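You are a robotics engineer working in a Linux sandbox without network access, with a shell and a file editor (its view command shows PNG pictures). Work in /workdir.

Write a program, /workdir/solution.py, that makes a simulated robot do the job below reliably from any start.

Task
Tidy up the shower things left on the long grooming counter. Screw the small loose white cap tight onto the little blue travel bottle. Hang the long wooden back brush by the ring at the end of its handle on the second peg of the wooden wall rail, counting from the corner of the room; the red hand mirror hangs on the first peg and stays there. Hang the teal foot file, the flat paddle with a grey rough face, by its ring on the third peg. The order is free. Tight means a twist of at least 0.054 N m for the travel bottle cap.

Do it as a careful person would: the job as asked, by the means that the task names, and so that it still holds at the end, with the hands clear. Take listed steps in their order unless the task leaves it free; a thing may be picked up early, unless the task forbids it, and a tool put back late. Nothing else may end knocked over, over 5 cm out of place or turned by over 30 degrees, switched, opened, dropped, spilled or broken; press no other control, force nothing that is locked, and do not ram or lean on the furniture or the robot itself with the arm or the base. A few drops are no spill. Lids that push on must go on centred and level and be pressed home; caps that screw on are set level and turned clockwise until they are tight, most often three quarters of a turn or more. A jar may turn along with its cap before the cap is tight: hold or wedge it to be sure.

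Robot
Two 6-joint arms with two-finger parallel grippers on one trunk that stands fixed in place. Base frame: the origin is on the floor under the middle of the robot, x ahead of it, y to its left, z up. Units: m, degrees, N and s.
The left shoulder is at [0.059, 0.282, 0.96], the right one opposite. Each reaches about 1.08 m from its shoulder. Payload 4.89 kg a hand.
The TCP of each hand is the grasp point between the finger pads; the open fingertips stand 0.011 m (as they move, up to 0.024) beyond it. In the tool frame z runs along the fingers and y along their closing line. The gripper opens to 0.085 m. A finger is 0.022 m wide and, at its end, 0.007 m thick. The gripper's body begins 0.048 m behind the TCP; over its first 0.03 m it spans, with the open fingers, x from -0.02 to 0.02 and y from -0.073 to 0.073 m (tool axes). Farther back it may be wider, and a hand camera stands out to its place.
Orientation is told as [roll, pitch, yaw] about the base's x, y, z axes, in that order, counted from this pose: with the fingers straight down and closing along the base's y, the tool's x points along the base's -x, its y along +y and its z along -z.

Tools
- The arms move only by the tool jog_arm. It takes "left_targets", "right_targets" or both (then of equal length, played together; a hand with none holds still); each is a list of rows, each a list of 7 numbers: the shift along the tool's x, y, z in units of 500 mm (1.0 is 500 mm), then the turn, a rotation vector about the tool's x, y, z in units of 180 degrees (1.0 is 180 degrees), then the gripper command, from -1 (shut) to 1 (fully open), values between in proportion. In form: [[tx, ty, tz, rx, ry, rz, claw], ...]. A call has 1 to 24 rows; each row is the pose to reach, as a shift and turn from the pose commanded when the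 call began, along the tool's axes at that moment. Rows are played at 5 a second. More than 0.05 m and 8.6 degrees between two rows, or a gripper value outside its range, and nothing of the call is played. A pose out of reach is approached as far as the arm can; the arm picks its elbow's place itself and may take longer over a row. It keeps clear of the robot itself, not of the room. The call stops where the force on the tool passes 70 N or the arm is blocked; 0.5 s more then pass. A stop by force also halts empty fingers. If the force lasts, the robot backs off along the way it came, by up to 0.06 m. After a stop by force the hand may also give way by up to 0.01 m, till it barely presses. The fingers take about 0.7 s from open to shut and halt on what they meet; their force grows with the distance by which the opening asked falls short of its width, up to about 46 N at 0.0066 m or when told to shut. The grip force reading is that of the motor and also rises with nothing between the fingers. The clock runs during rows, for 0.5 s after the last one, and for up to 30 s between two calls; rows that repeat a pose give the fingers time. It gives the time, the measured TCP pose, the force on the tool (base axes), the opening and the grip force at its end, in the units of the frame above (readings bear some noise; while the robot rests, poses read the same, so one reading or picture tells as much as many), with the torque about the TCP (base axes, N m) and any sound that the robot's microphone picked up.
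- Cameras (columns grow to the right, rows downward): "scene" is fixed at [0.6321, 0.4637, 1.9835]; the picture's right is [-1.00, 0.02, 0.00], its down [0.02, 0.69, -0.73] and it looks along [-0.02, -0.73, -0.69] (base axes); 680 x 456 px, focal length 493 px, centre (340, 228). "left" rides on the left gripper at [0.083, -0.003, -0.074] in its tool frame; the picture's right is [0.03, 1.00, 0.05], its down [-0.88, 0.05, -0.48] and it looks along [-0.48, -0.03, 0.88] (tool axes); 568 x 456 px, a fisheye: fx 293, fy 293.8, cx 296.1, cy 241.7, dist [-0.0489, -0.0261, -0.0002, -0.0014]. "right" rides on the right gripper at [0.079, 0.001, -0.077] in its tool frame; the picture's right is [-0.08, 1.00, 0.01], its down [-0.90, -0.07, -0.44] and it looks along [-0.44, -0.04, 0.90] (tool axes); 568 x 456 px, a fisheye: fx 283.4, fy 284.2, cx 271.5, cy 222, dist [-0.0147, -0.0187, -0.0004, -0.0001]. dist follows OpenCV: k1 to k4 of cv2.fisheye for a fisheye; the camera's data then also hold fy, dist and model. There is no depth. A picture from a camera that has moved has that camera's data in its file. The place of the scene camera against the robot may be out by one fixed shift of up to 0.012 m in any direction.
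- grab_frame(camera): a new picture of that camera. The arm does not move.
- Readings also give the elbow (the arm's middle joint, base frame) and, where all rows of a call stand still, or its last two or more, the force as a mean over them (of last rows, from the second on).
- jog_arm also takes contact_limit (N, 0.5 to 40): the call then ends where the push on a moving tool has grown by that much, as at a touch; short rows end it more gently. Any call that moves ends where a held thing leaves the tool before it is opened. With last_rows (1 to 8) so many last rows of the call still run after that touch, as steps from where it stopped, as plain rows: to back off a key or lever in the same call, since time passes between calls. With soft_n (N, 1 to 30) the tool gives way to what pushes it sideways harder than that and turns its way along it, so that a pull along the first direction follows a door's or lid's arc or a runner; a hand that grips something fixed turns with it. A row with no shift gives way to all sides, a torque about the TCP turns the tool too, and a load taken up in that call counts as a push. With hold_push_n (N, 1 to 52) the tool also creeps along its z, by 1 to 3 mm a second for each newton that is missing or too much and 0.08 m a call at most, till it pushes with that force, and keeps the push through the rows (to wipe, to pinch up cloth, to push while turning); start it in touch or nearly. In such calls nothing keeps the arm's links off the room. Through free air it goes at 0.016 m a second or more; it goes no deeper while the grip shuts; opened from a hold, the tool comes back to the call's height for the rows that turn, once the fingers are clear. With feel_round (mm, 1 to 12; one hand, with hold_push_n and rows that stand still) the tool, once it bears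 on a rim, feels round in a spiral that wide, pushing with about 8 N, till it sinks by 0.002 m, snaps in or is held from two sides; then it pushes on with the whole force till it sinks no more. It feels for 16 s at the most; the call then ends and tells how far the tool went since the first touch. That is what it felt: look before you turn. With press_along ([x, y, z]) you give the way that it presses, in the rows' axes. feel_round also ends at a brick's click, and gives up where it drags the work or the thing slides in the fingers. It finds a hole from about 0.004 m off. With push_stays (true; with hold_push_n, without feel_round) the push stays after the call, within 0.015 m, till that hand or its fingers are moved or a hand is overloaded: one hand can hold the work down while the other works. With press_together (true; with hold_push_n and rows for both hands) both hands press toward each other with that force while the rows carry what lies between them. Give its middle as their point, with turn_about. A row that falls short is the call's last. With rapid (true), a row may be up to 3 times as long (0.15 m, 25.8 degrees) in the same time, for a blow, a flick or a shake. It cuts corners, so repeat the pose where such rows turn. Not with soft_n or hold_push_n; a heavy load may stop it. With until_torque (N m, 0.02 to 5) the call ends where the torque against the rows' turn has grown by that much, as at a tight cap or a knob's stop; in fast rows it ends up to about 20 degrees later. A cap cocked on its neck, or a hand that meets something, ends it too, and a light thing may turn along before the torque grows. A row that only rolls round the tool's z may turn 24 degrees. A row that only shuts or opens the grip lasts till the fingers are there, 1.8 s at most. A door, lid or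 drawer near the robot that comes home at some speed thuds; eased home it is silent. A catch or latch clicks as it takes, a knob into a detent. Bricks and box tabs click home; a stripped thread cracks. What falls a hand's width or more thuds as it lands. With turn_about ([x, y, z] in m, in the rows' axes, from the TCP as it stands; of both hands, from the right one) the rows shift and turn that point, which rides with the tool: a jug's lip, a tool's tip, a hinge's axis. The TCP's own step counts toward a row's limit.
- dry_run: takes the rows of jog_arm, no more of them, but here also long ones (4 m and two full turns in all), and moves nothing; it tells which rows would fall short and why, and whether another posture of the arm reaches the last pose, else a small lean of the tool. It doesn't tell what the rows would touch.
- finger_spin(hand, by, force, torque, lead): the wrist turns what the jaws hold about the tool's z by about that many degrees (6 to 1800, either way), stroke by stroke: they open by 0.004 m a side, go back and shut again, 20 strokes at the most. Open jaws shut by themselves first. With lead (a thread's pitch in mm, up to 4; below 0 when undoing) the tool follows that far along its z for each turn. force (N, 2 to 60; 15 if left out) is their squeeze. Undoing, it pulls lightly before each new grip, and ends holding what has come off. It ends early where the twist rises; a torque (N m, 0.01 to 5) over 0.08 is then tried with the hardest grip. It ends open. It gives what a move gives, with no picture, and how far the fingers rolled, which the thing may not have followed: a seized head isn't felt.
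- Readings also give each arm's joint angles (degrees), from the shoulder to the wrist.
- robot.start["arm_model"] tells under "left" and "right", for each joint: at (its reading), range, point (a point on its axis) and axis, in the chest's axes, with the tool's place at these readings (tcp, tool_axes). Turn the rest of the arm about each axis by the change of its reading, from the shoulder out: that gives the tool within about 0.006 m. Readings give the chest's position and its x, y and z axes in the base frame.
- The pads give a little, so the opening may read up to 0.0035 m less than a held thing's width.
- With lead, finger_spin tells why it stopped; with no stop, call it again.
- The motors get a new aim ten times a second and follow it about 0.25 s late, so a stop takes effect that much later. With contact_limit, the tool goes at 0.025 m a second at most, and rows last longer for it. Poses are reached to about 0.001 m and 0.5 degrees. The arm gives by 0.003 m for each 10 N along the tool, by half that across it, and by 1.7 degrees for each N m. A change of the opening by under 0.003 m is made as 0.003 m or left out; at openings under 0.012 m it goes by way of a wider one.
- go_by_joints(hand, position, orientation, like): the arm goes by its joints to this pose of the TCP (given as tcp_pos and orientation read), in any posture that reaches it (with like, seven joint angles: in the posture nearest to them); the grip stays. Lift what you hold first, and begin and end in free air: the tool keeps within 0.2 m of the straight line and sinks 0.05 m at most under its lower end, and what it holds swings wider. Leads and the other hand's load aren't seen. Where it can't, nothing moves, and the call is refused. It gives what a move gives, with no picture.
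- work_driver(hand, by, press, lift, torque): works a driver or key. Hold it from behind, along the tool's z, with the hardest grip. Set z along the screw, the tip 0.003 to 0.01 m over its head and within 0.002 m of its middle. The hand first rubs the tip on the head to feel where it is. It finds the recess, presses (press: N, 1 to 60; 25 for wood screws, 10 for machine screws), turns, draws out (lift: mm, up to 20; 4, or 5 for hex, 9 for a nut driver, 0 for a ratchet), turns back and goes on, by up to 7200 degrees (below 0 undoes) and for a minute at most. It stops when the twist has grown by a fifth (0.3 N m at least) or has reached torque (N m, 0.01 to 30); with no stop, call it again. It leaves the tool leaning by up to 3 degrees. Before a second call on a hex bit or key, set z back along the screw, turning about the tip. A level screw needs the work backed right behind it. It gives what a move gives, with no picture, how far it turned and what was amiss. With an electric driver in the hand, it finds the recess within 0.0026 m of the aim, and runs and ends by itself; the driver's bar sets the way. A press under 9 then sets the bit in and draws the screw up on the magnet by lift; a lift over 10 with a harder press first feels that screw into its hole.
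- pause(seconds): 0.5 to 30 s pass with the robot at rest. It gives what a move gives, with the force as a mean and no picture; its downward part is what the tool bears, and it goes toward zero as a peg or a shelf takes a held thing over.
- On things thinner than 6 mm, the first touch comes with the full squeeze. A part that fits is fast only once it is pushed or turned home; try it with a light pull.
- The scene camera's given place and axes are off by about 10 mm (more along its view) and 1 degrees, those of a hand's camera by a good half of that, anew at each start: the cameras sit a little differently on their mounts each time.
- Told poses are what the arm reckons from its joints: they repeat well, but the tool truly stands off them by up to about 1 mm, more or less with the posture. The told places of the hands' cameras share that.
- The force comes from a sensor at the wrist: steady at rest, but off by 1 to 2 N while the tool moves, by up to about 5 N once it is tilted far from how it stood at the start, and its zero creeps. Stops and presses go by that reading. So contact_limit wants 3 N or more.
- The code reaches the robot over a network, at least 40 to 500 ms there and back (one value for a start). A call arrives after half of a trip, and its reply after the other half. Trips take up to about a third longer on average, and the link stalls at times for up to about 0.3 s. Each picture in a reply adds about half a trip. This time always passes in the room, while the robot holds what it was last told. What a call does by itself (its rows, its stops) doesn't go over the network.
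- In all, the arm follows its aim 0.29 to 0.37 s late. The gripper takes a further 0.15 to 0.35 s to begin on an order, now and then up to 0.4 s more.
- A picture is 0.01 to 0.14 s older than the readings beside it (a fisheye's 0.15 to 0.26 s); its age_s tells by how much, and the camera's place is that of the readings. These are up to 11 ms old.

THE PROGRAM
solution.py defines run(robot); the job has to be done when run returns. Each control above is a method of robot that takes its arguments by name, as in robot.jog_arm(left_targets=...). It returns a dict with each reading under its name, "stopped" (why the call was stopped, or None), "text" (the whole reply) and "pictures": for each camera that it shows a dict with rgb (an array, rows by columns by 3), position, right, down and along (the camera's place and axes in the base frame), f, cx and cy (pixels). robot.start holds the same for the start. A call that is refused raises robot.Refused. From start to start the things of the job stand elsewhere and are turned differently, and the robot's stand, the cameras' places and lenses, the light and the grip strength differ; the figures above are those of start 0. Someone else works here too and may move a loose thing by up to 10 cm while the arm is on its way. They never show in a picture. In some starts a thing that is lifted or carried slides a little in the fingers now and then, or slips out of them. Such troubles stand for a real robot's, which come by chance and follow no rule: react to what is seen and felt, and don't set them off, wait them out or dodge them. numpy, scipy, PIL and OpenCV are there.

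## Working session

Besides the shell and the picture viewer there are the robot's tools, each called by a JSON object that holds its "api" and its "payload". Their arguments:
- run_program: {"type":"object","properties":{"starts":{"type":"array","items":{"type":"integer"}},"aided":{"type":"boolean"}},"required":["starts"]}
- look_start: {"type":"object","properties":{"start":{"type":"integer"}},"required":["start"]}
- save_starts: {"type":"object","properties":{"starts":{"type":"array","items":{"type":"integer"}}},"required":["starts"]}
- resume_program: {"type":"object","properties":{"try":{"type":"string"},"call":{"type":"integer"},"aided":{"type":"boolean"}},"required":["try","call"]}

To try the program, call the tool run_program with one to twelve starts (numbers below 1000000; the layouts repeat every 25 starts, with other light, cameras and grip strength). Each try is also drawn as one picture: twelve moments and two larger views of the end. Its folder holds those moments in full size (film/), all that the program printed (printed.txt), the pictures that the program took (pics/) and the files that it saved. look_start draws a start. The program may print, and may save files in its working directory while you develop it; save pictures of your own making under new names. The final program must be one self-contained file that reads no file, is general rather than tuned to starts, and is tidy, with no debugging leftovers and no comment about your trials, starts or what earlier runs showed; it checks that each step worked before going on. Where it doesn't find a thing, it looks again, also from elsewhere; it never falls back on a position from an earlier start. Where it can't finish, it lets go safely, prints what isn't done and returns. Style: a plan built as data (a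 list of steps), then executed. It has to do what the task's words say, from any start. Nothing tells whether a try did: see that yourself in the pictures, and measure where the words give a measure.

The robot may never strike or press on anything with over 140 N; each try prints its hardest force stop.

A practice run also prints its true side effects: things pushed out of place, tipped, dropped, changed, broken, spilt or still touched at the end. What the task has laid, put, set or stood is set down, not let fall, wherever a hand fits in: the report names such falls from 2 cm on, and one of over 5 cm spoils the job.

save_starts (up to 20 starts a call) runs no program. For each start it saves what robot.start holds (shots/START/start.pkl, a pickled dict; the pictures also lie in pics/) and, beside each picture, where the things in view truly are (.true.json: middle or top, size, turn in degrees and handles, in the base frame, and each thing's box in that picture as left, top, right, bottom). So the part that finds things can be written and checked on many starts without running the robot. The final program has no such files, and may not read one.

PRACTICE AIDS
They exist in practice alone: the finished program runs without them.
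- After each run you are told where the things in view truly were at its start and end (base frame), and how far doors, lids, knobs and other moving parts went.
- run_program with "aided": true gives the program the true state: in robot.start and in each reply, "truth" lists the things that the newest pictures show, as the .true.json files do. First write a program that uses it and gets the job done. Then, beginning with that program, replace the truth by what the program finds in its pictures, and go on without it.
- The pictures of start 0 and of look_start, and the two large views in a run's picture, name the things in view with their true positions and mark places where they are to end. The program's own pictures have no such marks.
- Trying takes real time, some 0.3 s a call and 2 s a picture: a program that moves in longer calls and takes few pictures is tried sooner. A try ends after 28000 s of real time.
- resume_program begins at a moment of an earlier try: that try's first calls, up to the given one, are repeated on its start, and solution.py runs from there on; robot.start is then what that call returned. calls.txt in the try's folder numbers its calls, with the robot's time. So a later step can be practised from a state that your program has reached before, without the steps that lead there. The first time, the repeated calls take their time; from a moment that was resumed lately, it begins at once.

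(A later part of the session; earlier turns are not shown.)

```bash
cd /workdir/dev && cat p3*.py p5*.py p7*.py
```

```text
def counter_height(first, second):
    """The level at which most of two pictures from above agree."""
    rows, columns = first.open.shape
    pixels = np.dstack(np.meshgrid(np.arange(0, columns, 2.0), np.arange(0, rows, 2.0)))
    rays = first.rays(pixels)
    steep = rays[..., 2] < -0.55

    def grain(tones):
        return tones[..., LIGHT] - smooth(tones[..., LIGHT], 1.5)

    tones, seen = first.read(pixels)
    ours = grain(tones)
    heights = np.arange(0.70, 1.02, 0.005)
    likeness = []
    for height in heights:
        tones, also = second.sample(first.eye + rays * (height - first.eye[2]) / np.minimum(rays[..., 2:], -0.1))
        theirs = grain(tones)
        spread = np.sqrt(smooth(ours ** 2, 3) * smooth(theirs ** 2, 3)) + 1e-6
        likeness.append(smooth(ours * theirs, 3) / spread * (seen & also & steep))
    votes = np.argmax(likeness, axis=0)[np.max(likeness, axis=0) > 0.6]
    return heights[1 + np.argmax(ndimage.gaussian_filter1d(np.bincount(votes, minlength=len(heights))[1:-1] * 1.0, 1))]


def find_room(views, height, yaws):
    """The room frame, from the corner where the counter meets the yellow wall and the white cabinet front."""
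    cell, best = 0.005, (0.0, None)
    below = np.array([*views[0].eye[:2], height])
    for yaw in yaws:
        points = lattice(pose(below, turn(UP, yaw)), (-0.2, 1.1), (-0.9, 0.8), cell)
        front, wall = 0, 0
        for view in views:
            tones, seen = view.sample(points)
            tones = smooth(tones, 1)
            warm = tones[..., RED] - 0.5 * tones[..., BLUE]
            pink = tones[..., RED] + tones[..., BLUE]
            front += np.clip(np.roll(warm, -1, 1) - np.roll(warm, 2, 1), -0.1, 0.1) * seen
            wall += np.clip(np.roll(pink, -2, 0) - np.roll(pink, 2, 0), -0.2, 0.2) * seen
        front = ndimage.uniform_filter1d(front, 121, axis=0, origin=-60, mode="constant")
        wall = ndimage.uniform_filter1d(wall, 61, axis=1, origin=-30, mode="constant")
        score = np.maximum(front, 0) * np.maximum(wall, 0) / (0.02 * len(views) ** 2)
        if score.max() > best[0]:
            best = score.max(), pose(points[peak_of(score)], turn(UP, yaw))
    if best[0] < 0.12:
        raise Setback("the counter's corner is not to be seen")
    return best[1] @ pose(X * 0.025)


class Calibration:
    """How the hand camera sits on its bracket, found from marks on the counter that several pictures share."""

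    def __init__(self, room):
        self.room, self.height, self.doubt = room, room[2, 3], 0.03
        self.mount = np.zeros(6)
        self.views, self.marks, self.pairs = [], [], []

    def add(self, view):
        points = lattice(self.room, (0.02, 0.42), (0.1, 0.9), 0.001)
        tones, seen = view.sample(points)
        light = tones[..., LIGHT] - smooth(tones[..., LIGHT], 20)
        keys, prints = cv2.SIFT_create(2500, contrastThreshold=0.012).detectAndCompute(
            np.clip(140 + 200 * light, 0, 255).astype(np.uint8), seen.astype(np.uint8))
        if len(keys) < 20:
            return
        spots = points[0, 0] + (np.array([key.pt for key in keys]) - 0.25) * 0.001 @ self.room[:3, :2].T
        for other, (their_pixels, their_spots, their_prints) in zip(self.views, self.marks):
            same = [(a.queryIdx, a.trainIdx) for a, b in cv2.BFMatcher().knnMatch(prints, their_prints, k=2)
                    if a.distance < 0.75 * b.distance
                    and np.linalg.norm(spots[a.queryIdx] - their_spots[a.trainIdx]) < 0.06]
            if len(same) > 10:
                ours, theirs = np.transpose(same)
                self.pairs.append((view, view.project(spots[ours]), other, their_pixels[theirs]))
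        self.views.append(view)
        self.marks.append((view.project(spots), spots, prints))

    def _misses(self, guess):
        for view in self.views:
            view.remount(guess)
        return np.concatenate([other.project(view.at_height(ours, guess[6])) - theirs
                               for view, ours, other, theirs in self.pairs])

    def solve(self):
        if len(self.pairs) < 3:
            raise Setback("the pictures of the counter share too few marks")
        guess = np.append(self.mount, self.height)
        expected, doubt = np.append(np.zeros(6), self.height), np.append(np.full(6, 0.015), self.doubt)
        for scale in (10, 3, 1, 0.5):
            guess = least_squares(lambda g: np.append(tempered(self._misses(g) / scale), (g - expected) / doubt),
                                  guess, x_scale=0.01, ftol=1e-5).x
        if np.median(np.abs(self._misses(guess))) > 1.5:
            raise Setback("the pictures of the counter do not agree")
        self.mount, self.height = guess[:6], guess[6]


def bare_spots(views, room):
    """Points on the counter's front part, each with its distance from the edge and from all that lies there."""
    cell = 0.004
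    points = lattice(room, (0.0, 0.42), (0.1, 0.9), cell)
    odd, count = 0, 0
    for view in views:
        tones, seen = view.sample(points)
        tones[~seen] = np.median(tones[seen], axis=0)
        usual = cv2.resize(ndimage.median_filter(tones[::4, ::4], (11, 11, 1)), seen.shape[::-1])
        odd += seen & (np.linalg.norm(smooth(tones - usual, 1) * (0.25, 1, 1), axis=2) > 0.08)
        count += seen
    return points, ndimage.distance_transform_edt(np.pad(2 * odd < count, 1))[1:-1, 1:-1] * cell
EYE = np.array([0.08, 0.0, -0.077])
FINGERTIPS = 0.023
KEEP_OUT = {
    "counter and what lies on it": [(-0.04, 0.0, -1.0), (1.0, 3.0, 0.085)],
    "wall": [(-0.06, -0.3, -1.0), (1.0, 0.0, 2.0)],
    "rail and what hangs on it": [(0.05, 0.0, 0.14), (0.52, 0.09, 0.53)],
    "appliances and wall cabinets": [(0.44, 0.0, 0.0), (1.0, 3.0, 2.0)],
    "jugs and tall bottles": [(0.17, 0.82, 0.0), (1.0, 3.0, 0.22)],
}


class Arm:
    """One arm with its readings and its ways of moving."""

    def __init__(self, robot, readings, side):
        self.robot, self.readings, self.side = robot, readings, side
        self.chain = Chain(robot.start, side)
        self.shoulder = self.chain.root @ self.chain.flip
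        self.opening = self.read("width")

    def read(self, name):
        return self.readings[f"{self.side}_{name}"]

    @property
    def tool(self):
        axes = Rotation.from_euler("xyz", self.read("orientation"), degrees=True).as_matrix()
        return pose(self.read("tcp_pos"), axes @ FINGERS_DOWN)

    @property
    def joints(self):
        return np.delete(self.read("joint angles"), 2)

    def posture(self, tool):
        return self.chain.inverse(tool, np.sign(self.joints[4]))

    def reaches(self, *tools):
        """Whether the poses leave the elbow bent, the hand clear of the forearm and the roll short of its stops."""
        postures = [self.posture(tool) for tool in tools]
        return all(joints is not None and joints[2] > 14 and abs(joints[4]) < 151 and abs(joints[5]) < 171
                   and np.abs(joints - postures[0]).max() < 90 for joints in postures)

    def within_reach(self, tool):
        """The pose, drawn toward the shoulder and turned about the vertical as far as is needed to reach it."""
        inward = heading(bearing(self.shoulder - tool[:3, 3]))
        for back, yaw in sorted(itertools.product(range(40), range(-8, 9)), key=lambda change: np.hypot(*change)):
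            near = yawed(shifted(tool, inward * 0.005 * back), 3 * yaw)
            if self.reaches(near):
                return near
        raise Setback(f"a place is out of the {self.side} hand's reach")

    def play(self, poses, **options):
        """Goes through the poses; tells whether a limit on contact or torque ended the move."""
        goal = poses[-1]
        while poses:
            start = self.tool
            steps = [np.linalg.inv(start) @ p for p in itertools.takewhile(lambda p: gap(start, p)[1] < 150, poses[:24])]
            rows = [[*step[:3, 3] / 0.5, *Rotation.from_matrix(step[:3, :3]).as_rotvec() / np.pi,
                     min(self.opening / 0.0425 - 1, 1)] for step in steps]
            self.readings.update(self.robot.jog_arm(**{f"{self.side}_targets": np.array(rows).tolist()}, **options))
            stopped = self.readings["stopped"]
            if stopped and ("asked" in stopped or "feel_round" in options):
                return True
            if stopped or "out of reach" in self.readings["text"]:
                raise Setback(stopped or f"the {self.side} hand fell short of {goal[:3, 3].round(2)}")
            poses = poses[len(steps):]
        return False

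    def move(self, goal, step=0.04, angle=7.5, **options):
        return self.play(line(self.tool, goal, step, angle), **options)

    def grip(self, opening):
        self.opening = opening
        self.play([self.tool])

    def postures_to(self, joints, count):
        start = self.posture(self.tool)
        return np.linspace(self.joints if start is None else start, joints, count)

    def swing(self, joints, step=0.04, angle=7.5):
        """Turns all joints evenly to the given angles."""
        fine = [self.chain.forward(between) for between in self.postures_to(joints, 300)]
        poses = fine[:1]
        for now, after in zip(fine, fine[1:]):
            if np.any(np.greater(gap(poses[-1], after), (step, angle))):
                poses.append(now)
        self.play(poses[1:] + fine[-1:])

    def change_posture(self, joints):
        tool = self.chain.forward(joints)
        angles = Rotation.from_matrix(tool[:3, :3] @ FINGERS_DOWN).as_euler("xyz", degrees=True)
        self.readings.update(self.robot.go_by_joints(hand=self.side, position=tool[:3, 3].tolist(),
                                                     orientation=angles.tolist(), like=np.insert(joints, 2, 0).tolist()))
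        if np.abs(self.joints - joints).max() > 10:
            raise Setback(f"the {self.side} arm did not take its posture")

    def clearances(self, joints, room, trailing):
        """The room between each part of the arm and each box to keep out of; a load may trail toward the tool's -x."""
        _, elbow, wrist, centre, across, z, x = self.chain.bones(joints)
        tcp = centre + self.chain.hand * z
        balls = [(elbow, 0.07), (elbow + 0.138 * across, 0.07), ((elbow + wrist) / 2, 0.045), (wrist, 0.06),
                 (wrist + self.chain.offset * across, 0.06), (centre, 0.06), (tcp - 0.09 * z, 0.06),
                 (tcp - 0.1 * z + 0.07 * x, 0.035), (tcp, 0.02), (tcp - trailing * x, 0.03)]
        points = carry(np.linalg.inv(room), [point for point, _ in balls])[:, None]
        low, high = np.swapaxes(list(KEEP_OUT.values()), 0, 1)
        beyond = np.maximum(low - points, points - high)
        distance = np.linalg.norm(np.maximum(beyond, 0), axis=2) + np.minimum(beyond.max(axis=2), 0)
        return distance - [[radius] for _, radius in balls]

    def has_room(self, tool, room):
        """Whether the arm reaches the pose and keeps out of the boxes there; the hand may go down to the counter."""
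        if not self.reaches(tool):
            return False
        rooms = self.clearances(self.posture(tool), room, 0)
        return rooms[:6, 0].min() > -0.02 and rooms[:, 1:].min() > 0.005

    def way_is_clear(self, goal, room, trailing):
        """Whether a swing to the pose keeps out of the boxes, or at least goes no deeper than its ends lie."""
        rooms = np.array([self.clearances(joints, room, trailing)
                          for joints in self.postures_to(self.posture(goal), 25)])
        return np.all(rooms > np.minimum(np.minimum(rooms[0], rooms[-1]), 0) - 0.012)
@dataclass(frozen=True)
class Step:
    name: str
    action: object
    arguments: tuple = ()
    needs: str = None
    tries: int = 4


PLAN = [
    Step("park the left arm", Job.park_left),
    Step("find the counter", Job.find_counter),
    Step("calibrate the camera", Job.calibrate, needs="find the counter"),
    Step("feel the counter's height", Job.touch_counter, needs="calibrate the camera"),
    Step("find the pegs", Job.find_pegs, needs="calibrate the camera"),
    Step("hang the back brush", Job.hang, (BRUSH, 0.08, 2), needs="find the pegs"),
    Step("hang the foot file", Job.hang, (FILE, 0.06, 3), needs="find the pegs"),
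    Step("screw the cap on", Job.close_bottle, needs="calibrate the camera"),
    Step("put the bottle back", Job.put_bottle_back, needs="calibrate the camera"),
    Step("see that the back brush still hangs", Job.hang, (BRUSH, 0.08, 2), needs="hang the back brush"),
    Step("see that the foot file still hangs", Job.hang, (FILE, 0.06, 3), needs="hang the foot file"),
]


def attempt(job, name, action, *arguments):
    try:
        action(job, *arguments)
    except (Setback, job.robot.Refused) as trouble:
        print(f"{name}: {trouble}")
        return False
    return True


def run(robot):
    job, done = Job(robot), [None]
    for step in PLAN:
        for _ in range(step.tries if step.needs in done else 0):
            if attempt(job, step.name, step.action, *step.arguments):
                done.append(step.name)
                break
            if job.room is not None:
                attempt(job, "recover", Job.recover)
    undone = [step.name for step in PLAN if step.name not in done]
    print("Not done: " + ", ".join(undone) if undone else "All done.")
```

```bash
cd /workdir/dev && cat p4*.py
```

```text
RING_OUTER, RING_INNER, HANDLE_THICKNESS = 0.018, 0.0115, 0.009
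CAP_RADIUS, CAP_INNER, CAP_HEIGHT = 0.0104, 0.0083, 0.013
BOTTLE_RADIUS, BOTTLE_SHOULDER, BOTTLE_NECK, BOTTLE_HEIGHT = 0.015, 0.059, 0.071, 0.081
PEG_LENGTH, PEG_RADIUS, BALL_RADIUS = 0.063, 0.004, 0.0062


def spokes(count):
    return np.array([heading(angle) for angle in np.arange(count) * 360 / count])


def handle_outline(eye, half_width, neck, head):
    """Outline of a flat thing with a ring at the origin and, toward -x, an oval head of the given half sizes."""
    outer, inner, oval = spokes(48), spokes(24), spokes(36)
    outer, oval = outer[outer[:, 0] > -0.75], oval[oval[:, 0] < 0.9]
    sides = np.repeat([-Y, Y], 24, axis=0)
    points = np.vstack([outer * RING_OUTER, inner * RING_INNER,
                        np.tile(np.outer(np.linspace(0.022, neck - 0.006, 24), -X), (2, 1)) + sides * half_width,
                        np.sign(oval) * np.abs(oval) ** 0.72 * (*head, 0) - X * (neck + head[0])])
    outward = np.vstack([outer, -inner, sides, unit(np.sign(oval) * np.abs(oval) ** 1.28 / (*head, 1))])
    side_seen = np.sum((eye - points) * outward, axis=1) > 0
    points[:, 2] = np.where(side_seen, -1, 1) * np.sign(eye[2]) * HANDLE_THICKNESS / 2
    return points, outward


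def turned_outline(eye, profile):
    """Outline of a round, upright thing with the given (radius, height) profile, as seen from above."""
    levels = np.vstack([np.linspace(a, b, 2 + int((b[1] - a[1]) / 0.003))[:-1]
                        for a, b in zip(profile, profile[1:])] + [profile[-1]])
    outward = np.tile(spokes(60), (len(levels), 1))
    radius, height = np.repeat(levels, 60, axis=0).T
    points = outward * radius[:, None] + UP * height[:, None]
    drop = eye[2] - levels[:, 1]
    cast = (points - eye)[:, :2] / (eye[2] - height)[:, None]
    clear = np.linalg.norm(cast[:, None] * drop[:, None] + eye[:2], axis=2) - levels[:, 0]
    keep = clear.min(axis=1) > -1e-5
    return points[keep], outward[keep]


def cap_top_outline(_eye):
    return spokes(48) * CAP_RADIUS + UP * CAP_HEIGHT, spokes(48)


def cap_rim_outline(_eye):
    around = spokes(32)
    return np.vstack([around * CAP_RADIUS, around * CAP_INNER]) + UP * CAP_HEIGHT, np.vstack([around, -around])


def lying_cap_outline(eye):
    """The lit part of the wall of a cap that lies with its axis along x."""
    facing = np.degrees(np.arctan2(-eye[1], eye[2] - CAP_RADIUS))
    around = np.array([turn(X, facing + angle)[:, 2] for angle in (-90, 90, *range(-55, 56, 10))])
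    along = np.outer(np.linspace(-0.4, 0.4, 8), X * CAP_HEIGHT)
    points = [side * CAP_RADIUS + along for side in around[:2]]
    points += [around[2:] * CAP_RADIUS + end * CAP_HEIGHT / 2 for end in (X, -X)]
    return np.vstack(points) + UP * CAP_RADIUS, np.repeat([*around[:2], X, -X], (8, 8, 12, 12), axis=0)


def bottle_outline(eye, top=((0.0062, BOTTLE_NECK), (0.0062, BOTTLE_HEIGHT))):
    """Shoulder and neck only, since the label makes poor edges."""
    points, outward = turned_outline(
        eye, [(BOTTLE_RADIUS, 0.05), (BOTTLE_RADIUS, BOTTLE_SHOULDER), (0.009, BOTTLE_NECK), *top])
    keep = points[:, 2] > BOTTLE_SHOULDER - 0.001
    return points[keep], outward[keep]


def capped_outline(eye):
    """The bottle's shoulder, up to the near rim of its cap."""
    rim = BOTTLE_NECK + 0.001
    points, outward = bottle_outline(eye, ((CAP_RADIUS, rim), (CAP_RADIUS, rim + CAP_HEIGHT)))
    keep, near = points[:, 2] < rim, spokes(48)[spokes(48) @ heading(bearing(eye)) > 0.3]
    return np.vstack([points[keep], near * CAP_RADIUS + UP * rim]), np.vstack([outward[keep], -near])


def lying_bottle_outline(eye):
    """Outline of a bottle that lies with its middle over the origin and its foot toward x."""
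    facing = np.degrees(np.arctan2(-eye[1], eye[2] - BOTTLE_RADIUS))
    around = np.array([turn(X, facing + angle)[:, 2] for angle in (-90, 90, *range(-55, 56, 10))])
    levels = np.linspace(0.003, BOTTLE_HEIGHT - 0.001, 20)
    radii = np.interp(levels, (BOTTLE_SHOULDER, BOTTLE_NECK, BOTTLE_NECK + 1e-4), (BOTTLE_RADIUS, 0.009, 0.0062))
    points = [np.outer(radii, side) - np.outer(levels, X) for side in around[:2]]
    points.append(around[2:] * BOTTLE_RADIUS * np.sign(BOTTLE_HEIGHT / 2 - eye[0]))
    return np.vstack(points) + (BOTTLE_HEIGHT / 2, 0, BOTTLE_RADIUS), np.repeat([*around[:2], X], (20, 20, 12), axis=0)


def peg_outline(eye):
    """Outline of a peg with its ball at the origin and its shaft toward -y."""
    around = spokes(32) @ frame((0, 0, 0), eye, Y)[:3, :3].T
    around = around[around @ unit(Y - unit(eye) * unit(eye)[1]) > -0.6]
    sides = np.repeat(unit([np.cross(eye, Y), np.cross(Y, eye)]), 14, axis=0)
    shaft = np.tile(np.outer(np.linspace(0.014, PEG_LENGTH - 0.012, 14), -Y), (2, 1))
    return np.vstack([around * BALL_RADIUS, shaft + sides * PEG_RADIUS]), np.vstack([around, sides])


@dataclass(frozen=True)
class Shape:
    """What a thing looks like: hue weighs the tones so that it stands out by about contrast."""
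    name: str
    outline: object
    hue: tuple
    contrast: float
    tint: tuple = None
    circle: tuple = None
    least_score: float = 0.0
    length: float = 0.0
    round: bool = False
    inset: float = 0.0025

    def has_tint(self, against_counter):
        return np.linalg.norm(against_counter[..., 1:] - self.tint, axis=-1) < max(0.3, 0.65 * np.hypot(*self.tint))


BRUSH = Shape("back brush", lambda eye: handle_outline(eye, 0.0098, 0.211, (0.053, 0.030)),
              (0.1, -1, -1), 0.08, (0.01, -0.22), (RING_OUTER, HANDLE_THICKNESS), 0.27, 0.317)
FILE = Shape("foot file", lambda eye: handle_outline(eye, 0.008, 0.086, (0.048, 0.021)),
             (0, -1, 0), 0.2, (-0.57, 0.22), (RING_OUTER, HANDLE_THICKNESS), 0.48, 0.182)
CAP = Shape("cap", cap_top_outline, (0.6, -1, 1), 0.15, (-0.15, 0.18), (CAP_RADIUS, CAP_HEIGHT), 0.6, round=True)
LYING_CAP = replace(CAP, outline=lying_cap_outline, circle=(0.0085, 0.015), round=False)
UPTURNED_CAP = replace(CAP, outline=cap_rim_outline, hue=(0.3, -0.7, 0.7), contrast=0.05, least_score=0.45, inset=0.001)
BOTTLE = Shape("bottle", bottle_outline, (-0.3, 0, 1), 0.35, (-0.55, 0.7), (BOTTLE_RADIUS, BOTTLE_SHOULDER), 0.3,
               round=True)
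CAPPED_BOTTLE = replace(BOTTLE, outline=capped_outline)
LYING_BOTTLE = replace(BOTTLE, outline=lying_bottle_outline, circle=(BOTTLE_RADIUS, BOTTLE_RADIUS), round=False)
ON_COUNTER = BRUSH, FILE, CAP, LYING_CAP, UPTURNED_CAP, BOTTLE, CAPPED_BOTTLE, LYING_BOTTLE
PEG = Shape("peg", peg_outline, (-0.3, 1, -1), 0.25)


@dataclass
class Sighting:
    """Where a thing is, its size against its model, and the share of its outline that was found."""
    shape: Shape
    place: np.ndarray
    size: float = 1.0
    support: float = 0.0

    @property
    def point(self):
        return self.place[:3, 3]


def traced(view, sighting):
    """The model's outline points, with their pixels and outward directions in a picture."""
    points, outward = sighting.shape.outline(carry(np.linalg.inv(sighting.place), view.eye) / sighting.size)
    pixels, beyond = view.project(carry(sighting.place, [points * sighting.size + outward * d for d in (0, 1e-4)]))
    return points, pixels, unit(beyond - pixels)


def edges_near(view, shape, pixels, normals, reach):
    """For each outline pixel the best edge within reach along its normal, its strength, and whether it is in view."""
    steps = np.arange(-reach - 2, reach + 2.1, 0.5)
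    rgb, seen = view.read(pixels[:, None] + normals[:, None] * steps[:, None])
    tones = ndimage.gaussian_filter1d(tones_of(rgb), 1, axis=1)
    fall = tones[:, 1:-5] - tones[:, 5:-1]
    slope = fall @ shape.hue if shape.hue else np.linalg.norm(fall * (0.6, 1, 1), axis=2)
    crest = (slope[:, 1:-1] >= slope[:, :-2]) & (slope[:, 1:-1] >= slope[:, 2:])
    merit = np.tanh(slope[:, 1:-1] / (2 * shape.contrast)) * crest
    rows, best = np.arange(len(pixels)), np.argmax(merit * (1 - 0.5 * (steps[4:-4] / reach) ** 2), axis=1)
    across = rgb[rows[:, None], best[:, None] + np.arange(9)]
    share = np.sum((across - across[:, -1:]) * (across[:, :1] - across[:, -1:]), axis=2)
    between = (np.clip(share / (share[:, :1] + 1e-6), 0, 1).sum(axis=1) - 4.5) / 2
    found = pixels + normals * (steps[best + 4] + np.clip(between, -0.8, 0.8))[:, None]
    return found, np.clip(3 * merit[rows, best] - 0.4, 0, 1), seen[:, len(steps) // 2]


def fit(views, guess, freedom, reaches=(6, 3, 2)):
    """Lays the model's outline on the pictures' edges.

    freedom holds how far the guess may be out: three shifts and three turns in its own axes, and its size.
    """
    def moved(change):
        shift, spin, growth = np.split(change[:7] * freedom, [3, 6])
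        return Sighting(guess.shape, guess.place @ pose(shift, Rotation.from_rotvec(np.radians(spin)).as_matrix()),
                        guess.size * (1 + growth[0]))

    def misses(change):
        now = moved(change)
        return np.concatenate([np.sum((view.project(carry(now.place, points * now.size)) - found) * normals, axis=1)
                               for view, (points, _, normals), (found, _, _) in zip(views, traces, edges)]
                              ) + 0.15 * change[7]

    change = np.zeros(8)
    for reach in reaches:
        traces = [traced(view, moved(change)) for view in views]
        edges = [edges_near(view, guess.shape, *trace[1:], reach) for view, trace in zip(views, traces)]
        seen = np.concatenate([edge[2] for edge in edges])
        weight = np.concatenate([edge[1] for edge in edges]) * seen
        change = least_squares(lambda c: np.append(weight * tempered(misses(c)[:, None] / (0.3 * reach)), c),
                               change, ftol=1e-3, max_nfev=12).x
    result = moved(change)
    result.support = np.sum(weight * (np.abs(misses(change)) < 1.3)) / max(seen.sum(), 0.6 * len(seen))
    return result


def best_fit(views, guesses, freedom):
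    """The best of the fits that begin at the guesses; a very good one ends the search."""
    best = replace(guesses[0], support=0.0)
    for guess in guesses:
        best = max(best, fit(views, guess, freedom, (8, 4, 2, 2)), key=lambda found: found.support)
        if best.support > 0.85:
            break
    return best


def off_counter(shape):
    """A flat thing's shape for use before any background: its outer edges, of whatever colours."""
    def outline(eye):
        points, outward = shape.outline(eye)
        outer = (np.hypot(points[:, 0], points[:, 1]) > RING_INNER + 0.001) & (points[:, 0] > -0.08)
        return points[outer], outward[outer]

    return Shape(shape.name, outline, None, 0.06)


def between_fingers(shape):
    """The bottle's shape for use before the black gripper."""
    return replace(shape, hue=(0.1, -0.3, 0.8), contrast=0.15)


def circles_on(views, shape, points, cell):
    """The likeliest places on a lattice for the shape's round part."""
    radius, height = shape.circle
    span = np.arange(-int(radius / cell) - 3, int(radius / cell) + 4) * cell
    offsets = np.array(np.meshgrid(span, span))
    distance = np.hypot(*offsets) + 1e-9
    band = np.exp(-((distance - radius) / (0.7 * cell)) ** 2)
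    score, count = 0, 0
    for view in views:
        tones, seen = view.sample(points + UP * height)
        seen &= unit(view.eye - points)[..., 2] > 0.5
        slopes = np.array(np.gradient(smooth(tones @ shape.hue, 0.7))[::-1])
        alike = shape.has_tint(tones - np.median(tones[seen], axis=0))
        slopes *= (seen & alike) / np.hypot(np.hypot(*slopes), shape.contrast / 2)
        score -= sum(cv2.filter2D(slope, -1, offset / distance * band) for slope, offset in zip(slopes, offsets))
        count += seen
    score /= band.sum() * np.maximum(count, 0.6 * len(views))
    peaks = (score == ndimage.maximum_filter(score, 9)) & (score > max(0.15, 0.5 * score.max()))
    return points[peaks][np.argsort(-score[peaks])[:10]]


def salience(views, sighting, yaws=(0,)):
    """How clearly, from -1 to 1, the inside of the outline stands out, with the thing turned by each yaw."""
    places = [yawed(sighting.place, yaw) for yaw in yaws]
    shape, score, count, total = sighting.shape, 0, 0, 0
    for view in views:
        points, outward = shape.outline(carry(np.linalg.inv(sighting.place), view.eye))
        (inside, seen), (outside, also) = (
            view.sample([carry(place, points * sighting.size + outward * by) for place in places])
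            for by in (-shape.inset, 0.004))
        clear = np.tanh((inside - outside) @ shape.hue / shape.contrast) * shape.has_tint(inside - outside)
        score += np.sum(clear * (seen & also), axis=1)
        count += np.sum(seen & also, axis=1)
        total += len(points)
    return score / np.maximum(count, 0.6 * total)


def fit_on_counter(views, guess, propped=False):
    yaw = 0 if guess.shape.round else 8
    return fit(views, guess, (0.01, 0.01, 0.008 * propped, 3 * propped, 3 * propped, yaw, 0.02))


def candidates(views, shape, room, ring=0.0, head=0.0):
    """Fits of a shape at its likeliest places; a long thing may lie propped up by so much at its ring or head."""
    for spot in circles_on(views, shape, lattice(shifted(room, UP * ring), *COUNTER, 0.002), 0.002):
        places = [pose(spot)]
        if shape.length:
            sloping = frame(spot + UP * HANDLE_THICKNESS / 2, UP + X * (head - ring) / shape.length, X)
            places = [yawed(sloping, np.argmax(salience(views, Sighting(shape, sloping), range(360))))]
        elif shape is LYING_CAP:
            places = [pose(spot, turn(UP, yaw)) for yaw in range(0, 180, 20)]
        elif shape is LYING_BOTTLE:
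            places = [pose(spot, turn(UP, yaw)) @ pose(X * by) for yaw in range(0, 360, 12) for by in (-0.025, 0.018)]
        guesses = [(salience(views, Sighting(shape, place))[0], place) for place in places]
        for clear, place in sorted(guesses, key=lambda guess: -guess[0])[:9]:
            if clear > 0.5 * shape.least_score:
                yield fit_on_counter(views, Sighting(shape, place), ring + head > 0)


def find_on_counter(views, name, room, last=None):
    """The best sighting of a thing on the counter, or None; given its last sighting, only one near to that."""
    def merit(found):
        score = found.support * salience(views, found)[0]
        moved = np.linalg.norm(found.point - last.point) if last else 0
        if score < found.shape.least_score or abs(found.size - 1) > 0.15 or moved > 0.14 + found.shape.length / 2:
            return 0
        return score + 0.3 * bool(last and moved < 0.012 and np.allclose(found.place[:, 2], last.place[:, 2]))

    shapes = [shape for shape in ON_COUNTER if shape.name == name]
    sightings = [found for shape in shapes for found in candidates(views, shape, room)]
    if last:
        sightings.append(fit_on_counter(views, last))
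    elif shapes[0].length and not any(merit(found) and found.support > 0.7 for found in sightings):
        for ring, head in ((0, 0.018), (0, 0.04), (0, 0.065), (0.012, 0), (0.026, 0), (0.04, 0), (0.06, 0), (0.026, 0.026)):
            sightings += candidates(views, shapes[0], room, ring, head)
    return max(filter(merit, sightings), key=merit, default=None)


def hollowness(view, face):
    """How uneven the light is on the cap's face that lies in the x-y plane of a pose."""
    return np.std(view.sample(carry(face, np.linspace(0.2, 0.85, 6)[:, None, None] * spokes(24) * CAP_RADIUS))[0][..., LIGHT])


def find_rail(view, room):
    """The middle of the rail in the room frame: a band of wood across the yellow wall."""
    points = lattice(frame((0, 0.015, 0), -Y, X), (0.0, 0.75), (0.25, 0.75), 0.005)
    tones, seen = view.sample(carry(room, points))
    pink = tones[..., RED] + tones[..., BLUE]
    wood = np.clip((pink - np.percentile(pink[seen], 35) - 0.08) / 0.1, 0, 1) * seen
    wood *= tones[..., RED] > np.median(tones[seen][:, RED]) + 0.05
    band = ndimage.uniform_filter(wood, (10, 80), mode="constant")
    score = band - np.maximum(np.roll(band, 13, axis=0), np.roll(band, -13, axis=0))
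    if score.max() < 0.3:
        raise Setback("the rail is not to be seen")
    return points[peak_of(score)]


def find_pegs(views, room, rail):
    """The two pegs after the red mirror's, by their numbers, as poses of their balls with y out of the wall."""
    cell = 0.0025
    xs, ys, zs = rail[0] + np.array([-0.26, 0.26]), (-0.03, 0.13), rail[2] + np.arange(-0.04, 0.04, cell)
    points = np.array([lattice(shifted(room, UP * z), xs, ys, cell) for z in zs])
    brass, red, count = 1, 1, 0
    for view in views:
        tones, seen = view.sample(points.reshape(-1, points.shape[2], 3))
        tones -= np.median(view.sample(lattice(room @ frame(rail, -Y, X), (-0.1, 0.1), (-0.015, 0.015), cell))[0], (0, 1))
        pink = tones[..., RED] + tones[..., BLUE]
        brass = brass * np.where(seen, np.clip(tones @ PEG.hue / 0.8, 0, 1) * (pink < 0.15), 1)
        red = red * np.where(seen, np.clip(pink / 0.4, 0, 1), 1)
        count = count + seen
    brass, red = (np.reshape(layer * (count > 1), points.shape[:3]) for layer in (brass, red))
    red = ndimage.uniform_filter(red, (12, 3, 5))
    if red.max() < 0.4:
        raise Setback("the red mirror is not to be seen")
    mirror = points[peak_of(red)]
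    rods = ndimage.uniform_filter(brass, (3, 27, 3), mode="constant")
    peaks = (rods == ndimage.maximum_filter(rods, (len(zs) * 2, 130, 41))) & (rods > 0.25)
    pegs = []
    for middle in sorted(points[peaks], key=lambda point: -point @ room[:3, 0]):
        if (mirror - middle) @ room[:3, 0] > 0.05:
            found = max((fit(views, Sighting(PEG, pose(middle, room[:3, :3]) @ pose(Y * out)),
                             (0.01, 0.01, 0.01, 2, 0, 2, 0.03)) for out in (0.02, 0.028, 0.036)),
                        key=lambda sighting: sighting.support)
            pegs += [found.point] * bool(found.support > 0.68)
    spacing = -np.diff(np.array([mirror] + pegs[:2]) @ room[:3, 0])
    if len(pegs) < 2 or np.ptp(spacing) > 0.03:
        raise Setback("the pegs beside the mirror are not to be seen")
    return {number: frame(ball, UP, pegs[0] - pegs[1]) for number, ball in enumerate(pegs[:2], 2)}


def hangs_on(view, peg):
    """Whether the two edges of a handle run down the wall under the peg."""
    tones, seen = view.sample(lattice(peg @ frame(-Y * 0.03, -Y, X), (-0.035, 0.035), (-0.085, -0.05), 0.001))
    steps = np.mean((tones[:, 4:] - tones[:, :-4]) * seen[:, 2:-2, None], axis=0)
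    edges = np.linalg.norm(steps * (0.6, 1, 1), axis=1)
    return any(np.minimum(edges[width:], edges[:-width]).max() > 0.06 for width in range(11, 24))
```

```bash
cd /workdir/dev && sed -n 1,330p p6*.py
```

```text
HOVER = 0.125
CARRY = 0.145
ROLL_STOP = -165
PITCH = 0.0027
TIGHT = 0.054
SURVEYS = {
    "front": (((0.03, 0.28, 0.30), 180, 0, -20), ((0.14, 0.58, 0.30), 90, 0, -15),
              ((0.0, 0.60, 0.32), 190, 0, 12), ((0.12, 0.32, 0.30), 270, 15, 15)),
    "by the wall": (((0.07, 0.19, 0.27), 180, 0, -20), ((0.26, 0.2, 0.29), 180, 5, -20)),
    "farther in": (((0.24, 0.36, 0.30), 180, 10, 0), ((0.2, 0.62, 0.30), 180, 10, 0)),
}


def looking_down(eye, yaw, lean=0, side=0):
    axes = turn(UP, yaw) @ turn(Y, -lean) @ turn(X, side + 180)
    return pose(eye - axes @ EYE, axes)


def looking_at_wall(eye, yaw, tilt):
    axes = turn(UP, yaw) @ turn(X, tilt) @ frame(eye, -Y, UP)[:3, :3] @ turn(UP, 20)
    return pose(eye - axes @ EYE, axes)


def above(point, height, yaw):
    return frame(point + UP * height, -UP, heading(yaw))


def clear_of(tool, bottle):
    """Whether a hand that points down at the counter has room beside the bottle."""
    along, across, _ = np.abs(carry(np.linalg.inv(tool), bottle))
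    return along > 0.036 or across > 0.066


def on_corner(tool, height):
    """A leaning hand, raised or lowered till its fingertips' lower corner is at the height."""
    return shifted(tool, UP * (height - carry(tool, [(-0.011, 0, FINGERTIPS), (0.011, 0, FINGERTIPS)])[:, 2].min()))


def ring_on(peg, depth, yaw, tilt, slant):
    """The pose of a ring at a depth behind the peg's ball, turned so that the arm can hold it there."""
    return peg @ pose(-Y * depth, turn(Y, slant) @ turn(UP, yaw) @ turn(X, tilt)) @ frame((0, 0, 0), Y, UP)


@dataclass
class Load:
    """A thing in the right hand: its pose in the tool's axes, and the tool's pose and width when it was taken."""
    held: Sighting
    taken_at: np.ndarray
    width: float


class Job:
    """What is known of the room so far, and the steps that can be done in it."""

    def __init__(self, robot):
        self.robot, self.readings = robot, dict(robot.start)
        self.right, self.left = Arm(robot, self.readings, "right"), Arm(robot, self.readings, "left")
        self.room = self.calibration = self.pegs = self.load = self.bottle_home = self.bottle = self.left_rest = None
        self.overview, self.aside, self.hung = {}, np.zeros(3), set()

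    # Looking

    def rest(self, seconds=0.5):
        self.readings.update(self.robot.pause(seconds=seconds))

    def look(self):
        self.rest()
        picture = self.robot.grab_frame(camera="right")["pictures"]["right"]
        return View(picture, self.calibration.mount if self.calibration else np.zeros(6))

    def look_from(self, tool):
        """A picture from the pose, or from as much nearer to the counter's clear middle as the hand needs."""
        inward = (self.hub(0)[:3, 3] - tool[:3, 3]) * (1, 1, 0)
        for share in np.linspace(0, 1, 21):
            near = self.right.within_reach(shifted(tool, inward * share))
            if self.right.has_room(near, self.room):
                break
        self.travel(near)
        return self.look()

    def survey(self, part="front"):
        """Pictures of a part of the counter; they are kept till something is moved or goes amiss."""
        if part not in self.overview:
            self.right.opening = 0.085
            self.overview[part] = [self.look_from(self.room @ looking_down(eye + self.aside, *angles))
                                   for eye, *angles in SURVEYS[part]]
        return self.overview[part]

    def find(self, shape):
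        for part in SURVEYS:
            found = find_on_counter(self.survey(part), shape.name, self.room)
            if found:
                return found
        raise Setback(f"the {shape.name} is not to be seen")

    def find_again(self, thing, view):
        found = find_on_counter([view], thing.shape.name, self.room, thing)
        if found is None:
            raise Setback(f"the {thing.shape.name} is not where it was")
        return found

    def follow(self, thing, hover):
        """Looks at a thing from the pose that hover gives for it, till it is where it was last seen."""
        for _ in range(3):
            last, thing = thing, self.find_again(thing, self.look_from(hover(thing)))
            if np.all(np.less(gap(last.place, thing.place), (0.012, 5))):
                return thing
        raise Setback(f"the {thing.shape.name} does not stay in its place")

    def confirm(self, thing):
        """A last look, from close by, at a thing that is about to be taken."""
        found = fit([self.look()], thing, (0.003, 0.003, 0, 0, 0, not thing.shape.round, 0.02), (10, 4, 2))
        if found.support < 0.35 or gap(found.place, thing.place)[0] > 0.006:
            raise Setback(f"the {thing.shape.name} is not where it was")

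    def bare_spot(self, near, radius, suits):
        points, free = bare_spots(self.survey(), self.room)
        for spot in sorted(points[free > radius], key=lambda point: np.linalg.norm(point - near)):
            if suits(spot):
                return spot
        raise Setback("there is no bare place on the counter")

    # Moving

    def hub(self, yaw, height=0.2):
        """A pose over the clear middle of the counter's front; a long load is centred there."""
        middle = self.load.held.shape.length / 2 - self.load.held.point[0] if self.load else 0
        return self.room @ above(np.array([0.12, 0.45, 0.0]) + heading(yaw) * middle, height, yaw)

    def over(self, point, height, roll):
        """The right hand's pose, fingers down over a point, with its last joint at the given angle."""
        swing = np.degrees(np.arcsin(self.right.chain.offset / np.linalg.norm((point - self.right.shoulder)[:2])))
        return above(point, height, bearing(point - self.right.shoulder) - swing - roll + 180)

    def travel(self, goal, arm=None):
        """Swings a hand through free air to a pose, or as near to it as the arm reaches."""
        arm = arm or self.right
        goal, trailing = arm.within_reach(goal), 0.0
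        if arm is self.right and self.load:
            trailing = max(self.load.held.shape.length - self.load.held.point[0], 0)
        yaw = bearing(arm.tool[:3, 1] @ self.room[:3, :3]) + 90
        for stop in [self.left_rest] if arm is self.left else [self.hub(yaw), self.hub(-90)]:
            if not arm.way_is_clear(goal, self.room, trailing):
                self._swing(arm, arm.within_reach(stop), trailing)
        self._swing(arm, goal, trailing)

    def _swing(self, arm, goal, trailing):
        if not arm.way_is_clear(goal, self.room, trailing):
            raise Setback(f"the {arm.side} arm has no clear way")
        arm.swing(arm.posture(goal), 0.025 if self.load else 0.04)

    def rise(self, height):
        """Takes the right hand up to a height over the counter, as straight as its reach allows."""
        tool = self.right.tool
        if tool[2, 3] < self.room[2, 3] + height - 0.005:
            way = line(tool, shifted(tool, UP * (self.room[2, 3] + height - tool[2, 3])), 0.012)
            self.right.play([self.right.within_reach(step) for step in way])

    def take(self, thing, grasp, opening, squeeze, width):
        """Comes down on a thing with the fingers at the opening, and checks that they shut on its width."""
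        self.right.opening = opening
        self.right.move(self.right.within_reach(shifted(grasp, UP * 0.05)), 0.02)
        self.confirm(thing)
        self.right.move(shifted(grasp, UP * 0.035), 0.02)
        if self.right.move(grasp, 0.004, contact_limit=5) and gap(self.right.tool, grasp)[0] > 0.003:
            raise Setback(f"the fingers met something beside the {thing.shape.name}")
        self.right.grip(squeeze)
        if abs(self.right.read("width") - width) > 0.005:
            raise Setback(f"the fingers missed the {thing.shape.name}")
        held = np.linalg.inv(self.right.tool) @ thing.place
        held[1, 3] = 0
        self.load, self.overview = Load(replace(thing, place=held), grasp, self.right.read("width")), {}

    def check_load(self):
        if abs(self.right.read("width") - self.load.width) > 0.002:
            raise Setback(f"the {self.load.held.shape.name} has slipped")

    def set_down(self, at):
        """Lowers the load till the counter bears it, with the tool near the given pose, and lets go."""
        self.right.move(shifted(at, UP * 0.016), 0.005, contact_limit=5)
        self.right.move(shifted(at, -UP * 0.002), 0.002, contact_limit=3)
        self.let_go()
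        self.rise(CARRY)

    def let_go(self):
        self.load = None
        self.right.grip(max(self.right.read("width") + 0.016, 0.036))

    def recover(self):
        """Lets go of everything safely, brings the hands into free air, and shifts the places to look from."""
        tool = np.linalg.inv(self.room) @ self.right.tool
        if self.load and self.right.read("width") < self.right.opening + 0.0015 or not self.load:
            self.let_go()
        elif self.bottle and self.right.move(shifted(self.right.tool, UP * 0.012), 0.0008, contact_limit=5):
            self.let_go()
        if tool[1, 3] < 0.16 and tool[2, 3] > 0.25:
            self.right.move(self.right.within_reach(self.right.tool @ pose(-UP * 0.1)), 0.01)
        if not self.load or self.load.held.shape.name != BOTTLE.name:
            self.rise(CARRY)
        self.release_bottle()
        if self.load:
            if self.load.held.shape.name != BOTTLE.name:
                self.travel(shifted(self.load.taken_at, UP * 0.1))
            self.set_down(self.load.taken_at)
        self.overview, self.aside = {}, turn(UP, 120) @ self.aside + (0.02, 0.02, 0.01)

    # Getting to know the room

    def park_left(self):
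        """Turns the left wrist over, so that the hand can come in level, and leaves it out of the way."""
        self.left.opening = 0.05
        if self.left.joints[4] > 0:
            self.left.swing(np.array([-30, -20, 95, 75, 90, 0]))
            self.left.swing(np.array([-30, -20, 95, -5, 25, 0]))
        self.left.change_posture(np.array([-30, -20, 95, -25, -25, 0]))
        self.left_rest = self.left.tool

    def find_counter(self):
        views = [self.look()]
        tool = self.right.tool
        self.right.move(shifted(tool, (0, 0.15, 0) if tool[1, 3] < -0.17 else (0.04, -0.17, -0.02)))
        views.append(self.look())
        self.room = find_room(views, counter_height(*views), np.arange(-60, 61, 1.5))

    def calibrate(self):
        calibration = Calibration(self.room)
        for view in self.survey():
            calibration.add(view)
        calibration.solve()
        self.calibration, self.room[2, 3] = calibration, calibration.height

    def touch_counter(self):
        """Feels the counter's height with the shut fingertips, which also settles the camera's place."""
        bottle = self.find(BOTTLE).point
        spot = self.bare_spot(self.hub(0)[:3, 3], 0.05, lambda point: np.linalg.norm(point - bottle) > 0.11)
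        self.right.opening = 0.0
        view = self.look_from(self.over(spot, CARRY, 0))
        self.right.move(self.over(spot, FINGERTIPS + 0.035, 0), 0.02)
        if (not self.right.move(self.over(spot, FINGERTIPS + 0.008, 0), 0.004, contact_limit=4)
                and not self.right.move(self.over(spot, FINGERTIPS - 0.012, 0), 0.001, contact_limit=3)):
            raise Setback("the counter was not felt")
        height = self.right.tool[2, 3] - FINGERTIPS
        self.rise(CARRY)
        if abs(height - self.room[2, 3]) > 0.008:
            raise Setback("the counter was felt at another height than it was seen")
        self.calibration.height, self.calibration.doubt, self.room[2, 3] = height, 0.0001, height
        self.calibration.add(view)
        self.calibration.solve()

    def find_pegs(self):
        self.right.opening = 0.03
        views = [self.look_from(self.room @ looking_at_wall(self.aside + (0.0, 0.33, 0.52), 56, 10))]
        rail = find_rail(views[0], self.room)
        for offset, yaw, tilt in (((-0.155, 0.2, 0.06), 45, 15), ((0.0, 0.21, 0.02), 40, 5)):
            views.append(self.look_from(self.room @ looking_at_wall(rail + offset + self.aside / 2, yaw, tilt)))
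        self.pegs = find_pegs(views, self.room, rail)

    # Hanging

    def handle_grasp(self, thing, from_ring, bottle):
        """A grasp across the handle near the given distance from the ring, with the camera over the ring."""
        for twist, more in itertools.product((0, 5, -5), (0, -0.01, 0.012, -0.02)):
            tips = thing.place @ pose((-from_ring - more, 0, 0.0004 * abs(twist) - 0.003), turn(X, 180 + twist))
            grasp = tips @ pose(-UP * FINGERTIPS)
            if (self.right.reaches(grasp, shifted(grasp, UP * 0.035)) and self.right.has_room(grasp, self.room)
                    and (bottle is None or clear_of(grasp, bottle.point))):
                return grasp
        return None

    def drag_into_the_open(self, thing, bottle):
        """Hooks a corner of the shut fingers into the ring and draws it toward the clear part of the counter."""
        wanted = bearing(carry(self.room, (0.08, 0.6, 0)) - thing.point)
        for aside, sideways in itertools.product((0, 20, -20, 40, -40), (0, 30, -30, 60)):
            pull = heading(wanted + aside)
            hook = frame(thing.point - UP * 0.002, -UP - turn(UP, sideways) @ pull, UP) @ pose((0.011, 0, -FINGERTIPS))
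            if (all(self.right.has_room(shifted(hook, by), self.room) for by in (UP * 0.06, pull * 0.12))
                    and (bottle is None or np.linalg.norm(thing.point + pull * 0.14 - bottle.point) > 0.12)):
                break
        else:
            raise Setback(f"the {thing.shape.name} cannot be reached")
        self.right.opening, self.overview = 0.0, {}
        self.travel(shifted(hook, UP * 0.1 + pull * 0.06))
        self.right.move(shifted(hook, UP * 0.04), 0.02)
        self.right.move(hook, 0.003, contact_limit=3)
        self.right.move(shifted(self.right.tool, pull * 0.12), 0.005, contact_limit=4)
        self.rise(CARRY)

    def pick_by_handle(self, shape, from_ring):
        def hover(sighting):
            return above(carry(sighting.place, -X * (from_ring + 0.02)), HOVER, bearing(sighting.place[:3, 0]))

        for _ in range(4):
            bottle, thing = find_on_counter(self.survey(), BOTTLE.name, self.room), self.find(shape)
            self.right.opening = 0.04
            thing = self.follow(thing, hover)
            bottle = bottle and (find_on_counter([self.look()], BOTTLE.name, self.room, bottle) or bottle)
            grasp = self.handle_grasp(thing, from_ring, bottle)
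            if grasp is not None:
                self.travel(shifted(grasp, UP * 0.1))
                self.take(thing, grasp, 0.036, 0.0, 0.0185)
                self.rise(CARRY)
                return
            if self.handle_grasp(thing, from_ring, None) is None:
                self.drag_into_the_open(thing, bottle)
            else:
                self.shift_bottle(lambda spot: np.linalg.norm((spot - hover(thing)[:3, 3])[:2]) > 0.11)
        raise Setback(f"the {shape.name} cannot be reached")

    def measure_ring(self):
        """Finds anew how the ring lies in the hand, since it may have slid or sagged."""
        view, held, tool = self.look(), self.load.held, self.right.tool
        self.check_load()
        changes = sorted(itertools.product(np.arange(-8, 9), np.arange(-4, 5)), key=lambda change: np.hypot(*change))
        places = [tool @ pose(X * 0.003 * slide, turn(Y, 5 * sag)) @ held.place for slide, sag in changes]
        found = best_fit([view], [Sighting(off_counter(held.shape), place, held.size) for place in places],
                         (0.01, 0.003, 0.005, 1, 2, 2, 0))
        if found.support < 0.7:
            raise Setback(f"the ring of the {held.shape.name} is not to be seen in the hand")
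        held.place = np.linalg.inv(tool) @ found.place

    def holding_at(self, place):
        return place @ np.linalg.inv(self.load.held.place)

    def threading_way(self, peg):
        """Ring poses before the ball, just past it and on the shaft, as square and upright as the arm can hold them."""
        attitudes = itertools.product(np.arange(0, 46, 1.5), (8, 12, 16, 20), (0, -6, 8, 16))
        for attitude in sorted(attitudes, key=lambda a: np.hypot(*a[:2]) ** 2 / 40 + 0.3 * a[1] + 0.5 * abs(a[2])):
            over_ball = ring_on(peg, 0, *attitude)
            way = [over_ball @ pose(UP * 0.03), over_ball @ pose(-UP * 0.003), ring_on(peg, 0.031, *attitude)]
            if self.right.reaches(*map(self.holding_at, way)):
```

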